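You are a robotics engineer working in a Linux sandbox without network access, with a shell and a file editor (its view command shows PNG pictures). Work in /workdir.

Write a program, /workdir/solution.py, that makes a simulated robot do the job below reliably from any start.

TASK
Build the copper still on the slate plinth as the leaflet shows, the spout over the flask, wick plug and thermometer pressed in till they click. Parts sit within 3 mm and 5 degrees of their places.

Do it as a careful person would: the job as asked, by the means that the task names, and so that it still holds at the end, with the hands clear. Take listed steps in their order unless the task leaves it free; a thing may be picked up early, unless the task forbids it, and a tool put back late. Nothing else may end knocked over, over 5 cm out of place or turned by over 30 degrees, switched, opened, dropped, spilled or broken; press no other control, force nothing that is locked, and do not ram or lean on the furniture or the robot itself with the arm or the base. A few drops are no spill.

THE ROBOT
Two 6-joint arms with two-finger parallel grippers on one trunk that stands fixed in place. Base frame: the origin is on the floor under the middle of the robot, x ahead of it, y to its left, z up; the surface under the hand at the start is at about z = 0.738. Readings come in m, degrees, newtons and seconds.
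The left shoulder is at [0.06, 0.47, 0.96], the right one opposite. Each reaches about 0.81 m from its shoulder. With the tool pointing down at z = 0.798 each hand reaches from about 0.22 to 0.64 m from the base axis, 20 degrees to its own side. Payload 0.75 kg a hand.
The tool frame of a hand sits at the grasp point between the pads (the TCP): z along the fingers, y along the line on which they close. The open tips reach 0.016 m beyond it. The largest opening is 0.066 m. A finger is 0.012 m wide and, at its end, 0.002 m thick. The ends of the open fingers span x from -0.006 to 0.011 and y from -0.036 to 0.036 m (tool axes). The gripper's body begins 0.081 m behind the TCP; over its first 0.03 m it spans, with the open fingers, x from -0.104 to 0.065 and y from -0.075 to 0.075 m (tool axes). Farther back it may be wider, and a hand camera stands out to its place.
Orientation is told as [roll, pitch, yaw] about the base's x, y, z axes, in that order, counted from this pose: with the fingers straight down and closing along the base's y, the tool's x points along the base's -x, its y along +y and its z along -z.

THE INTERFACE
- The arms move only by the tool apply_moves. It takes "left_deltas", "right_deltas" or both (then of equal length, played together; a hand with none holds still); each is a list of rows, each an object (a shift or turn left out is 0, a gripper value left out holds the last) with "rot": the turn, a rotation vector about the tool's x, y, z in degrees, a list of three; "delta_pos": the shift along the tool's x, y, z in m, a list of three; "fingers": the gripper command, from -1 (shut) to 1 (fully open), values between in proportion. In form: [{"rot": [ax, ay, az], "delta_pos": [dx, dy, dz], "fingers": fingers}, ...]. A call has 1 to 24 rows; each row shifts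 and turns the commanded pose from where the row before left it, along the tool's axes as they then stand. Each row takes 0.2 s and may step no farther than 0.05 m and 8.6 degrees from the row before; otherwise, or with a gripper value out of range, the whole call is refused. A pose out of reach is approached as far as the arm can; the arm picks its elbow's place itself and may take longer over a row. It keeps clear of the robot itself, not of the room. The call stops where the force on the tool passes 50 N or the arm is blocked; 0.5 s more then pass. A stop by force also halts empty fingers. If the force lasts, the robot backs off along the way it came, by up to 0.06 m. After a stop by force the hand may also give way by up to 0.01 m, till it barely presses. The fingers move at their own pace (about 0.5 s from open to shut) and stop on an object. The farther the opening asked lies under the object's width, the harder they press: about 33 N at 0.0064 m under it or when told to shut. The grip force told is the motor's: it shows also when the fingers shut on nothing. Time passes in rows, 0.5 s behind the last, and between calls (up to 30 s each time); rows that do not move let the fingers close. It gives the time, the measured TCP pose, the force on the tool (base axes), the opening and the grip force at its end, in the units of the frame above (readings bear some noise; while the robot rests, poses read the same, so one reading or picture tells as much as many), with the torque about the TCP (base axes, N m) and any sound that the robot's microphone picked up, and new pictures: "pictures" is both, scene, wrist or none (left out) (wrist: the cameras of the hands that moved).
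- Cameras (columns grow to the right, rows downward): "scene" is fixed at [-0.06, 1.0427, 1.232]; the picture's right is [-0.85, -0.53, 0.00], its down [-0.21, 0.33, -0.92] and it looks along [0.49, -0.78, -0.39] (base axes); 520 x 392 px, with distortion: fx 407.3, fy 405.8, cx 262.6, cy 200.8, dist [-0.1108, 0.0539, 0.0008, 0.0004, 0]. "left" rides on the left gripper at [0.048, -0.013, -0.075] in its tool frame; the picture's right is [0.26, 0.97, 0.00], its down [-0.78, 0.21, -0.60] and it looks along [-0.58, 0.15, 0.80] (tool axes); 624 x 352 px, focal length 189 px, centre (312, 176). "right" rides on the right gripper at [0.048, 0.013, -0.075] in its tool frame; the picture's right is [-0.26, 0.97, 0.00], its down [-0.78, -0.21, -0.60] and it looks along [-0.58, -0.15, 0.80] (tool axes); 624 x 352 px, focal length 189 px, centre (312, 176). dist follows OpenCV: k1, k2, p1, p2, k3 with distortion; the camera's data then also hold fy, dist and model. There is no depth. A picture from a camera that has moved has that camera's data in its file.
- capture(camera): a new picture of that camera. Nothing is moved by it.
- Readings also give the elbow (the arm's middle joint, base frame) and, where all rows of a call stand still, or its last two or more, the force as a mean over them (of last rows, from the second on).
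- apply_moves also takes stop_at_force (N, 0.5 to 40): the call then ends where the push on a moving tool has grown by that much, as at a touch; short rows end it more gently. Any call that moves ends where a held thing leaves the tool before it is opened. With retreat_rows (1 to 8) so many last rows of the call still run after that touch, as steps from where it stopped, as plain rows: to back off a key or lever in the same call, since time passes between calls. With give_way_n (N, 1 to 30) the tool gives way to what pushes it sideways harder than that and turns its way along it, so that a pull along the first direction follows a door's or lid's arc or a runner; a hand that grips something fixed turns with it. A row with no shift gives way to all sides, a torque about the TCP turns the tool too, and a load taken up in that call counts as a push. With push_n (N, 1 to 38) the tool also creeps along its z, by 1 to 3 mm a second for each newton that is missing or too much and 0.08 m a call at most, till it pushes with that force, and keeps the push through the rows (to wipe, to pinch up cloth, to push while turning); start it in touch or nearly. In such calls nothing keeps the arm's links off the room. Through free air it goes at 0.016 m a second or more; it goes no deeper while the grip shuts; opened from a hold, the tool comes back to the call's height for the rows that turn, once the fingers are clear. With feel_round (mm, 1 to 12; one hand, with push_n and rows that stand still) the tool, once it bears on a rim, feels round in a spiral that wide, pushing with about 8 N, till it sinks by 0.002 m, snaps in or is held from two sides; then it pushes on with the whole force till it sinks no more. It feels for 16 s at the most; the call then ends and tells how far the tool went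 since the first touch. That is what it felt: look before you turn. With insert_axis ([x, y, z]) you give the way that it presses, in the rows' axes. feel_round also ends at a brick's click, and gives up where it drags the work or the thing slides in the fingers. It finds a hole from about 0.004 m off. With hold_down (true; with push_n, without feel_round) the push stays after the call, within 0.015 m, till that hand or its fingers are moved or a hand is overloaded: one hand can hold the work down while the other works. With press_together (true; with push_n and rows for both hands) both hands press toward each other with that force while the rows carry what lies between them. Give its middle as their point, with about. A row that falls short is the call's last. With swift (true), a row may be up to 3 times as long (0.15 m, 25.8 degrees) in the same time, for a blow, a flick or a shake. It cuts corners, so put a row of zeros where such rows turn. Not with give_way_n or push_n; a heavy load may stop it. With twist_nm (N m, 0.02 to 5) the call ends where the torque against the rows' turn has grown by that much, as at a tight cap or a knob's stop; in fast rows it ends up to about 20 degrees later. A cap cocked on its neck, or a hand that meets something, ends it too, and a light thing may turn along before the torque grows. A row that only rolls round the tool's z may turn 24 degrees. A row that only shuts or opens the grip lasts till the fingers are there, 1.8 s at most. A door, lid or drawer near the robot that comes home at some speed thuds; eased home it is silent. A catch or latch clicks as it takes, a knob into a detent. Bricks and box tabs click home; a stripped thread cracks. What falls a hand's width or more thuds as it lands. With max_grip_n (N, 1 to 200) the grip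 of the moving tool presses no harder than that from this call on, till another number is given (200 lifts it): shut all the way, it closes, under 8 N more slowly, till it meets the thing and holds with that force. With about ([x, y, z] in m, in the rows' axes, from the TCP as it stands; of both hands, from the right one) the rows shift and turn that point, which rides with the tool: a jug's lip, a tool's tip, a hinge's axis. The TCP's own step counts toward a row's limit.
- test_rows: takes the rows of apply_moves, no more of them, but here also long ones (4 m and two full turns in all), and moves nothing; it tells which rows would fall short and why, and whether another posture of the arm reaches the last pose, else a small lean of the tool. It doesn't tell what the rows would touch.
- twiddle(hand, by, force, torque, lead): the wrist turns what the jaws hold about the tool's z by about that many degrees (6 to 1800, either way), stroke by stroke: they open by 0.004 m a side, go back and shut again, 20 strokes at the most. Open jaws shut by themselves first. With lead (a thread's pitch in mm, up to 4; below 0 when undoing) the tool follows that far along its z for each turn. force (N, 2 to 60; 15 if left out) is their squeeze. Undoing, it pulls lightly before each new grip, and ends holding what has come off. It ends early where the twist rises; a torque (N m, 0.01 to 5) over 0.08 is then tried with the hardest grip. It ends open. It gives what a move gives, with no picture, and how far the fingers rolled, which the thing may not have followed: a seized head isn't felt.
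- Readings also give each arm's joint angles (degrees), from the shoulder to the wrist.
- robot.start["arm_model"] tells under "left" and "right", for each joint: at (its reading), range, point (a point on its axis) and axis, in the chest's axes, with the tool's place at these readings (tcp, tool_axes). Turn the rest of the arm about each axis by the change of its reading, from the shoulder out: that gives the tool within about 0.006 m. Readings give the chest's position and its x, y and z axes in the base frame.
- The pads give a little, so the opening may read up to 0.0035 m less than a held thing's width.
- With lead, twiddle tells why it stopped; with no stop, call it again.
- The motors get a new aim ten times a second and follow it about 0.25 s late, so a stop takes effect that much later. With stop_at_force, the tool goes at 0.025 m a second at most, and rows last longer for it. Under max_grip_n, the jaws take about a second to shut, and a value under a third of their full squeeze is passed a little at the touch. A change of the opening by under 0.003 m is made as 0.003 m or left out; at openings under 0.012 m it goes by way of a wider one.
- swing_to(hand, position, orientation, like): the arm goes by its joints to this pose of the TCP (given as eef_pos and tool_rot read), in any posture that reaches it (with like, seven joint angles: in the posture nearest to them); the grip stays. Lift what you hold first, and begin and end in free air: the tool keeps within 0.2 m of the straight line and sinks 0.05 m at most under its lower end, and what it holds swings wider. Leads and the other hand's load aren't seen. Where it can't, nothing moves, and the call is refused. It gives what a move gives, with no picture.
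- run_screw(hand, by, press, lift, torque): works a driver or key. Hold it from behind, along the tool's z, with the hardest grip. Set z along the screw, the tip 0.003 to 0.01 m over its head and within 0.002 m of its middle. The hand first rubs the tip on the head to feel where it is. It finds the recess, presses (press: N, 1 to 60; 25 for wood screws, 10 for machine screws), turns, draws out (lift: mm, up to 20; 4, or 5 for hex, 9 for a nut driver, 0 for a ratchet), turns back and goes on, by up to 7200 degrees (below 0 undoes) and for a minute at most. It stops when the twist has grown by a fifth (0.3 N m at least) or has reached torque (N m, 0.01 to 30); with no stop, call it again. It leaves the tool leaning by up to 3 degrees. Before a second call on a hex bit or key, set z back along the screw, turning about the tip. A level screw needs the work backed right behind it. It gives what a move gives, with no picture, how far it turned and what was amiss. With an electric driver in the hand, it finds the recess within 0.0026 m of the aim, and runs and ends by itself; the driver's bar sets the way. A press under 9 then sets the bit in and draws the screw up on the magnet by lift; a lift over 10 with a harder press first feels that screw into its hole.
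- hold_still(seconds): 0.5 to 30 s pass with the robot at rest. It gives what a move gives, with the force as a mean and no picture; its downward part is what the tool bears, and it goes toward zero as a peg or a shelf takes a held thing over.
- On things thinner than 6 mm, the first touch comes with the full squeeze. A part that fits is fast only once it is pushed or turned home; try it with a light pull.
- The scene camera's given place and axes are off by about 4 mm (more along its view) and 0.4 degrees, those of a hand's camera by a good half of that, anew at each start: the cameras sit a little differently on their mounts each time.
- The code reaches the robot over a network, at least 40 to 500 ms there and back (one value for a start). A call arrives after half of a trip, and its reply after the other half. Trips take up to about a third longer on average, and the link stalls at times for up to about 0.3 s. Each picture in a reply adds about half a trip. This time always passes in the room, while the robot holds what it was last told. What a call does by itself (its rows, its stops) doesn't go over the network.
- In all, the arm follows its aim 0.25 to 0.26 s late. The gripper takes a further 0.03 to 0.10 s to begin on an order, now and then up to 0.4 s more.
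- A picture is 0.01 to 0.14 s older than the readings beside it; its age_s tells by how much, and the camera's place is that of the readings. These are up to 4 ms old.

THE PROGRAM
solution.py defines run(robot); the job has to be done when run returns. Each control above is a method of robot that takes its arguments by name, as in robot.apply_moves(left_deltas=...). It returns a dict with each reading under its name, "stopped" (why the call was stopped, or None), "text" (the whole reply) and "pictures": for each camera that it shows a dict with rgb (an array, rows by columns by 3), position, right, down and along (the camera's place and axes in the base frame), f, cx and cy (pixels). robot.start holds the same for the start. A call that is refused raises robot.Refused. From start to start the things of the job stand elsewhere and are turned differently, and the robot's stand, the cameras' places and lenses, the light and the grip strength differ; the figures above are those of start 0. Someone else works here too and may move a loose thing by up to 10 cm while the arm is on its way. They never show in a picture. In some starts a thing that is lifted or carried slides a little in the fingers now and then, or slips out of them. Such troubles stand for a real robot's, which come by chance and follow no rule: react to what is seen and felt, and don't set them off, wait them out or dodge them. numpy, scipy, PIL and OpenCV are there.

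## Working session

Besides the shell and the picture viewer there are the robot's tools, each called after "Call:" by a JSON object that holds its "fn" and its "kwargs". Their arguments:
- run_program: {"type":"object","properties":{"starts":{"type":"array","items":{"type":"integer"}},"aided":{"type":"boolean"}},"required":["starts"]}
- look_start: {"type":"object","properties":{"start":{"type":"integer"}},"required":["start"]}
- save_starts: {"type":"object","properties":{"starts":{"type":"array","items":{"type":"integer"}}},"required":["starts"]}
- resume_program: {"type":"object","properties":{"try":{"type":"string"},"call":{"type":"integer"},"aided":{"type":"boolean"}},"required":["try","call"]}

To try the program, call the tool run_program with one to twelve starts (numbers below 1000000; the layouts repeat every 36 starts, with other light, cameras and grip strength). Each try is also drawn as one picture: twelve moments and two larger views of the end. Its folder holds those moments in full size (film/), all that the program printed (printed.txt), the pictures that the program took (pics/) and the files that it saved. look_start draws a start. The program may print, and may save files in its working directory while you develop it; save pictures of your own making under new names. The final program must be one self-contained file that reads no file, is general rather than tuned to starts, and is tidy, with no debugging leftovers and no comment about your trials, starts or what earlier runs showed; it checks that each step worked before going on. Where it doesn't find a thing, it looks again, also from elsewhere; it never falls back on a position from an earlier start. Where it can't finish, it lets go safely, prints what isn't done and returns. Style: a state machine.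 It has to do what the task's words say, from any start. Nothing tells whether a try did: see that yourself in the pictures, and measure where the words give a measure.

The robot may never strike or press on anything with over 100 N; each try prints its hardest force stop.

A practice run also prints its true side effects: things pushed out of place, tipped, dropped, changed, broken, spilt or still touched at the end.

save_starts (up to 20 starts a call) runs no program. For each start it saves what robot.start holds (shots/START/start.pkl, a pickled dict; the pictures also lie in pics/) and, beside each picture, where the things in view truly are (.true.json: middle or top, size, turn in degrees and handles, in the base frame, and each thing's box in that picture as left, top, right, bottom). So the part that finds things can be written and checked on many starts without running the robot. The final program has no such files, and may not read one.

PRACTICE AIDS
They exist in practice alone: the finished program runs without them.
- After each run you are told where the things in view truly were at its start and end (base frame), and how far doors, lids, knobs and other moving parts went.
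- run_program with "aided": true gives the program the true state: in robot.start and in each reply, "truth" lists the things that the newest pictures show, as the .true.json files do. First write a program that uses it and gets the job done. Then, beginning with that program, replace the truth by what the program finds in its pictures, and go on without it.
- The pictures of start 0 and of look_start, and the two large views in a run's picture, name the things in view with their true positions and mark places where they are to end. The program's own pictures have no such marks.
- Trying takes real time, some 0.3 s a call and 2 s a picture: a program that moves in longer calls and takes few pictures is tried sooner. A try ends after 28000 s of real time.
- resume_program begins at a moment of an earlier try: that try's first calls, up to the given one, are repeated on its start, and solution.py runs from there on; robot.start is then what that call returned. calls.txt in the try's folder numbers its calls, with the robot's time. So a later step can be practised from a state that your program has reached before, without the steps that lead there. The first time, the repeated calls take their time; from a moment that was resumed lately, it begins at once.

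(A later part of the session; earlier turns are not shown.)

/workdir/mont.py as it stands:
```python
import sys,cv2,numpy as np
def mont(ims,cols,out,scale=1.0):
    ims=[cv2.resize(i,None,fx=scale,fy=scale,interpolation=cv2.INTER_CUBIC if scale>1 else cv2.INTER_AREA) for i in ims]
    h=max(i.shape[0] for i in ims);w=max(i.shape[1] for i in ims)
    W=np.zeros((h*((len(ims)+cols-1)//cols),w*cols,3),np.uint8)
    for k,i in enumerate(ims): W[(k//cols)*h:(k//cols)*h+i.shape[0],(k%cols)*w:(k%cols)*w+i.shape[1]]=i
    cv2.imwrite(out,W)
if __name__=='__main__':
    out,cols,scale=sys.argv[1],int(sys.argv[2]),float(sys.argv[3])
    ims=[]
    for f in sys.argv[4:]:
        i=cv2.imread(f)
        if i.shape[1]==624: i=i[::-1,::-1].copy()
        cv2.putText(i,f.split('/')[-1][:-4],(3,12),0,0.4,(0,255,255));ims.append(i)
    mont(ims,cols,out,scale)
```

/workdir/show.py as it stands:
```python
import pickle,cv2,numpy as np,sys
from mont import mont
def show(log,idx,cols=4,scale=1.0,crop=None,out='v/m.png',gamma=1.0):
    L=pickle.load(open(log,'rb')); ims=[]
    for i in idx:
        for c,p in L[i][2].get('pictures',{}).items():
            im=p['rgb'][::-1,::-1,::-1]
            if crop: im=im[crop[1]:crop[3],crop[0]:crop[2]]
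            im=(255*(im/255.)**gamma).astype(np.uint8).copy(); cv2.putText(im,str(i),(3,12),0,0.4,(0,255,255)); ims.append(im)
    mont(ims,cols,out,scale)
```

View /workdir/v/m.png

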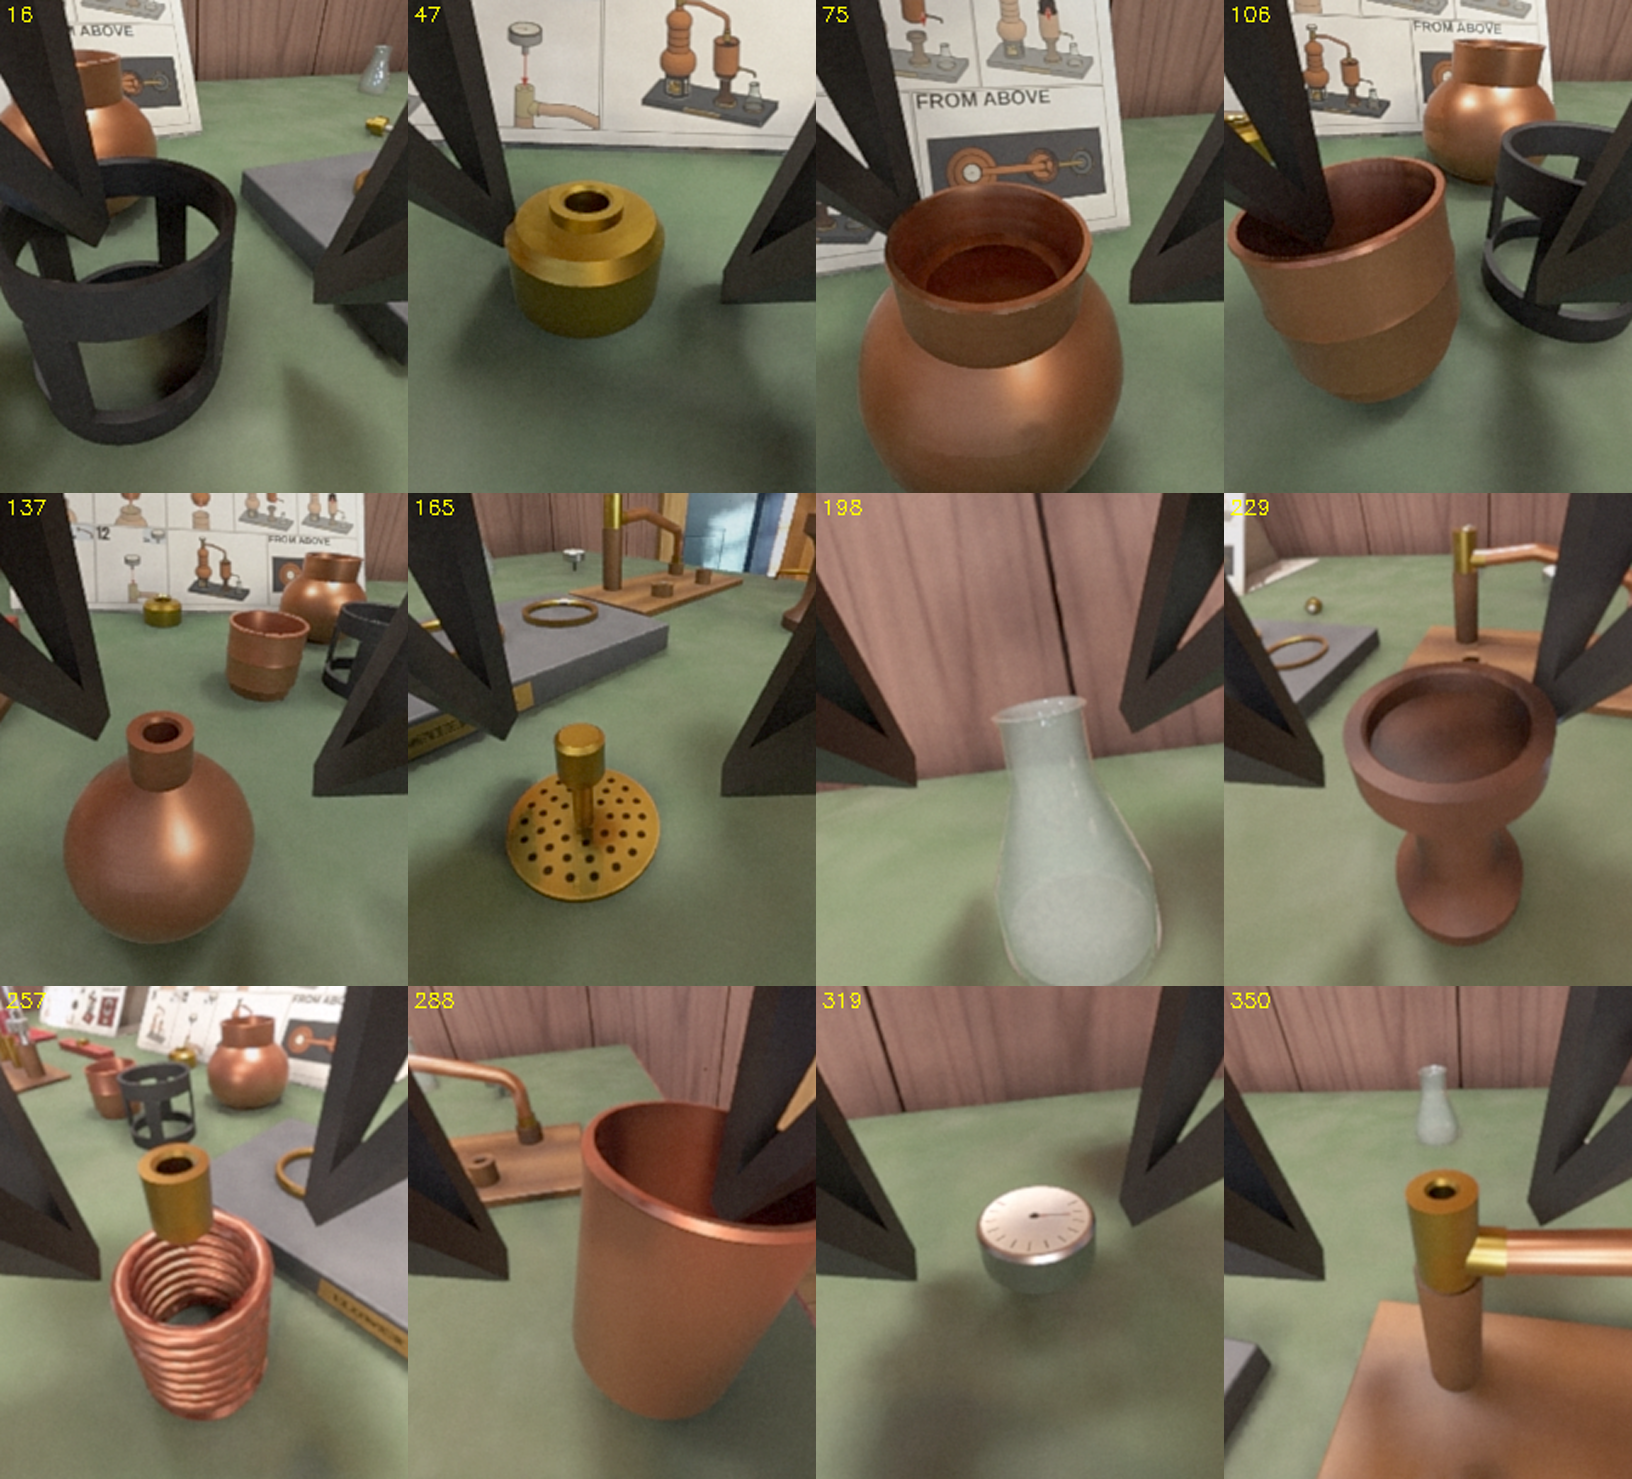

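```bash
cd /workdir && python -c "
from show import *
show('runs/010_start30/log.pkl',[337,344,350,352,353,354,355,356,357,365],2,1.4,gamma=.75)"
```

```text
(no output)
```

View /workdir/v/m.png

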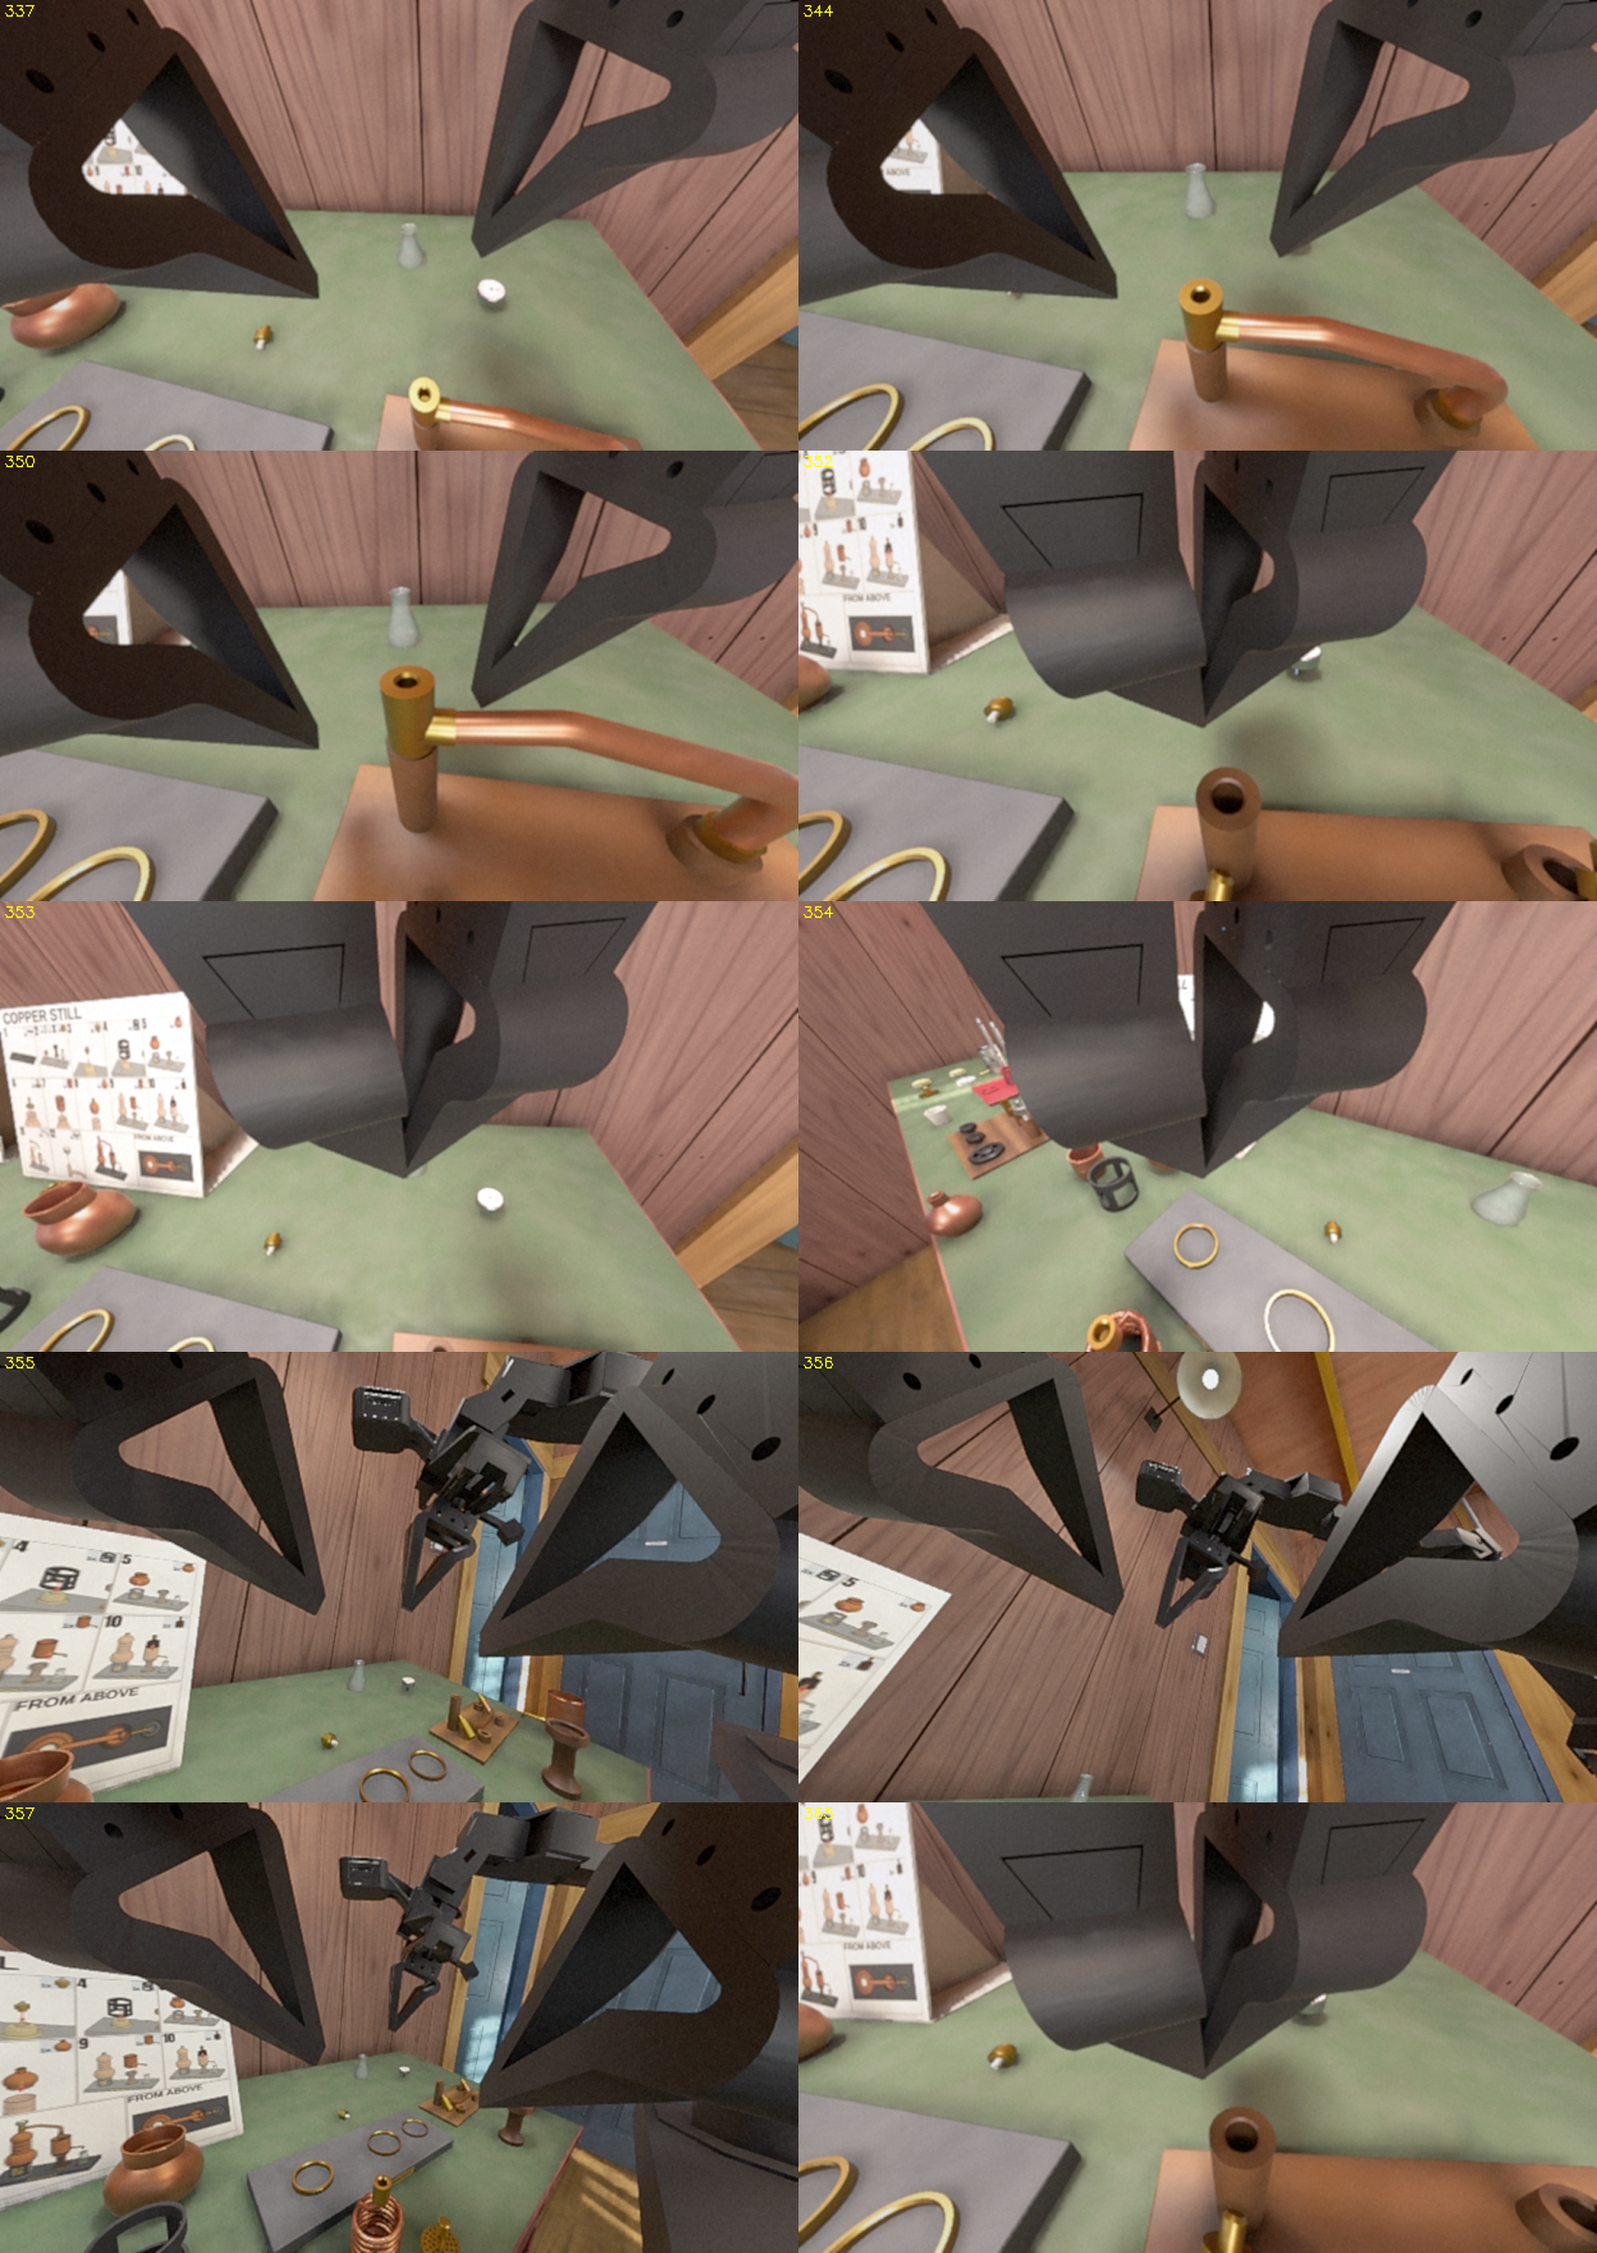

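```bash
cd /workdir && python - <<'E'
import pickle,glob,numpy as np
for f in sorted(glob.glob('shots/*/start.pkl'))[:45:3]:
    s=pickle.load(open(f,'rb'))
    print(f,[ (k,s['pictures'][k]['f'],s['pictures'][k]['cx'],s['pictures'][k]['cy']) for k in('left','right')],[k for k in s['pictures']['left'] if k not in('rgb','position','right','down','along','f','cx','cy')])
L=pickle.load(open('runs/010_start30/log.pkl','rb'))
for i in (337,350,355,80,81,262,293):
    print(i,[t for t in L[i][2]['truth'] if t['name'] in('swan neck pipe','pipe holder','wick plug','copper boiler')])
print(L[350][2].keys())
E
python -c "
from show import *
show('runs/005_start4/log.pkl',[14,18,20,24,27,45],2,1.4,gamma=.75)"
```

```text
shots/0/start.pkl [('left', 188.9, 312.0, 176.0), ('right', 188.9, 312.0, 176.0)] ['age_s']
shots/11/start.pkl [('left', 188.9, 312.0, 176.0), ('right', 188.9, 312.0, 176.0)] ['age_s']
shots/14/start.pkl [('left', 188.9, 312.0, 176.0), ('right', 188.9, 312.0, 176.0)] ['age_s']
shots/17/start.pkl [('left', 188.9, 312.0, 176.0), ('right', 188.9, 312.0, 176.0)] ['age_s']
shots/2/start.pkl [('left', 188.9, 312.0, 176.0), ('right', 188.9, 312.0, 176.0)] ['age_s']
shots/22/start.pkl [('left', 188.9, 312.0, 176.0), ('right', 188.9, 312.0, 176.0)] ['age_s']
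shots/25/start.pkl [('left', 188.9, 312.0, 176.0), ('right', 188.9, 312.0, 176.0)] ['age_s']
shots/28/start.pkl [('left', 188.9, 312.0, 176.0), ('right', 188.9, 312.0, 176.0)] ['age_s']
shots/30/start.pkl [('left', 188.9, 312.0, 176.0), ('right', 188.9, 312.0, 176.0)] ['age_s']
shots/33/start.pkl [('left', 188.9, 312.0, 176.0), ('right', 188.9, 312.0, 176.0)] ['age_s']
shots/36/start.pkl [('left', 188.9, 312.0, 176.0), ('right', 188.9, 312.0, 176.0)] ['age_s']
shots/4/start.pkl [('left', 188.9, 312.0, 176.0), ('right', 188.9, 312.0, 176.0)] ['age_s']
shots/5/start.pkl [('left', 188.9, 312.0, 176.0), ('right', 188.9, 312.0, 176.0)] ['age_s']
shots/7/start.pkl [('left', 188.9, 312.0, 176.0), ('right', 188.9, 312.0, 176.0)] ['age_s']
shots/9/start.pkl [('left', 188.9, 312.0, 176.0), ('right', 188.9, 312.0, 176.0)] ['age_s']
337 [{'name': 'copper boiler', 'centre': [0.605, 0.173, 0.777], 'size': [0.084, 0.084, 0.08], 'yaw': -41.0, 'tilt': 0, 'foot_top_z': [0.737, 0.817]}, {'name': 'swan neck pipe', 'centre': [0.539, -0.342, 0.79], 'size': [0.137, 0.018, 0.082], 'yaw': -93.0, 'tilt': 0, 'foot_top_z': [0.749, 0.831]}, {'name': 'wick plug', 'centre': [0.608, -0.091, 0.746], 'size': [0.019, 0.019, 0.026], 'yaw': 17.0, 'tilt': 90, 'foot_top_z': [0.737, 0.756]}, {'name': 'pipe holder', 'centre': [0.514, -0.342, 0.77], 'size': [0.2, 0.1, 0.066], 'yaw': -93.0, 'tilt': 0, 'foot_top_z': [0.737, 0.803]}]
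350 [{'name': 'copper boiler', 'centre': [0.605, 0.173, 0.777], 'size': [0.084, 0.084, 0.08], 'yaw': -41.0, 'tilt': 0, 'foot_top_z': [0.737, 0.817]}, {'name': 'swan neck pipe', 'centre': [0.539, -0.342, 0.79], 'size': [0.137, 0.018, 0.082], 'yaw': -93.0, 'tilt': 0, 'foot_top_z': [0.749, 0.831]}, {'name': 'wick plug', 'centre': [0.608, -0.091, 0.746], 'size': [0.019, 0.019, 0.026], 'yaw': 17.0, 'tilt': 90, 'foot_top_z': [0.737, 0.756]}, {'name': 'pipe holder', 'centre': [0.514, -0.342, 0.77], 'size': [0.2, 0.1, 0.066], 'yaw': -93.0, 'tilt': 0, 'foot_top_z': [0.737, 0.803]}]
355 [{'name': 'copper boiler', 'centre': [0.605, 0.173, 0.777], 'size': [0.084, 0.084, 0.08], 'yaw': -41.0, 'tilt': 0, 'foot_top_z': [0.737, 0.817]}, {'name': 'swan neck pipe', 'centre': [0.504, -0.349, 0.764], 'size': [0.137, 0.018, 0.082], 'yaw': -97.0, 'tilt': 125, 'foot_top_z': [0.721, 0.808]}, {'name': 'wick plug', 'centre': [0.608, -0.091, 0.746], 'size': [0.019, 0.019, 0.026], 'yaw': 17.0, 'tilt': 90, 'foot_top_z': [0.737, 0.756]}, {'name': 'pipe holder', 'centre': [0.498, -0.353, 0.77], 'size': [0.2, 0.1, 0.066], 'yaw': -87.0, 'tilt': 0, 'foot_top_z': [0.737, 0.803]}]
80 [{'name': 'copper boiler', 'centre': [0.432, 0.024, 0.928], 'size': [0.084, 0.084, 0.08], 'yaw': -53.0, 'tilt': 4, 'foot_top_z': [0.885, 0.971]}, {'name': 'swan neck pipe', 'centre': [0.539, -0.342, 0.79], 'size': [0.137, 0.018, 0.082], 'yaw': -93.0, 'tilt': 0, 'foot_top_z': [0.749, 0.831]}, {'name': 'wick plug', 'centre': [0.608, -0.091, 0.746], 'size': [0.019, 0.019, 0.026], 'yaw': 17.0, 'tilt': 90, 'foot_top_z': [0.737, 0.756]}, {'name': 'pipe holder', 'centre': [0.514, -0.342, 0.77], 'size': [0.2, 0.1, 0.066], 'yaw': -93.0, 'tilt': 0, 'foot_top_z': [0.737, 0.803]}]
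81 [{'name': 'copper boiler', 'centre': [0.437, 0.025, 0.926], 'size': [0.084, 0.084, 0.08], 'yaw': -58.0, 'tilt': 12, 'foot_top_z': [0.875, 0.978]}, {'name': 'swan neck pipe', 'centre': [0.539, -0.342, 0.79], 'size': [0.137, 0.018, 0.082], 'yaw': -93.0, 'tilt': 0, 'foot_top_z': [0.749, 0.831]}, {'name': 'wick plug', 'centre': [0.608, -0.091, 0.746], 'size': [0.019, 0.019, 0.026], 'yaw': 17.0, 'tilt': 90, 'foot_top_z': [0.737, 0.756]}, {'name': 'pipe holder', 'centre': [0.514, -0.342, 0.77], 'size': [0.2, 0.1, 0.066], 'yaw': -93.0, 'tilt': 0, 'foot_top_z': [0.737, 0.803]}]
262 [{'name': 'copper boiler', 'centre': [0.605, 0.173, 0.777], 'size': [0.084, 0.084, 0.08], 'yaw': -41.0, 'tilt': 0, 'foot_top_z': [0.737, 0.817]}, {'name': 'swan neck pipe', 'centre': [0.539, -0.342, 0.79], 'size': [0.137, 0.018, 0.082], 'yaw': -93.0, 'tilt': 0, 'foot_top_z': [0.749, 0.831]}, {'name': 'wick plug', 'centre': [0.608, -0.091, 0.746], 'size': [0.019, 0.019, 0.026], 'yaw': 17.0, 'tilt': 90, 'foot_top_z': [0.737, 0.756]}, {'name': 'pipe holder', 'centre': [0.514, -0.342, 0.77], 'size': [0.2, 0.1, 0.066], 'yaw': -93.0, 'tilt': 0, 'foot_top_z': [0.737, 0.803]}]
293 [{'name': 'copper boiler', 'centre': [0.605, 0.173, 0.777], 'size': [0.084, 0.084, 0.08], 'yaw': -41.0, 'tilt': 0, 'foot_top_z': [0.737, 0.817]}, {'name': 'swan neck pipe', 'centre': [0.539, -0.342, 0.79], 'size': [0.137, 0.018, 0.082], 'yaw': -93.0, 'tilt': 0, 'foot_top_z': [0.749, 0.831]}, {'name': 'wick plug', 'centre': [0.608, -0.091, 0.746], 'size': [0.019, 0.019, 0.026], 'yaw': 17.0, 'tilt': 90, 'foot_top_z': [0.737, 0.756]}, {'name': 'pipe holder', 'centre': [0.514, -0.342, 0.77], 'size': [0.2, 0.1, 0.066], 'yaw': -93.0, 'tilt': 0, 'foot_top_z': [0.737, 0.803]}]
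dict_keys(['stopped', 'text', 'taken', 'truth', 'pictures'])
```

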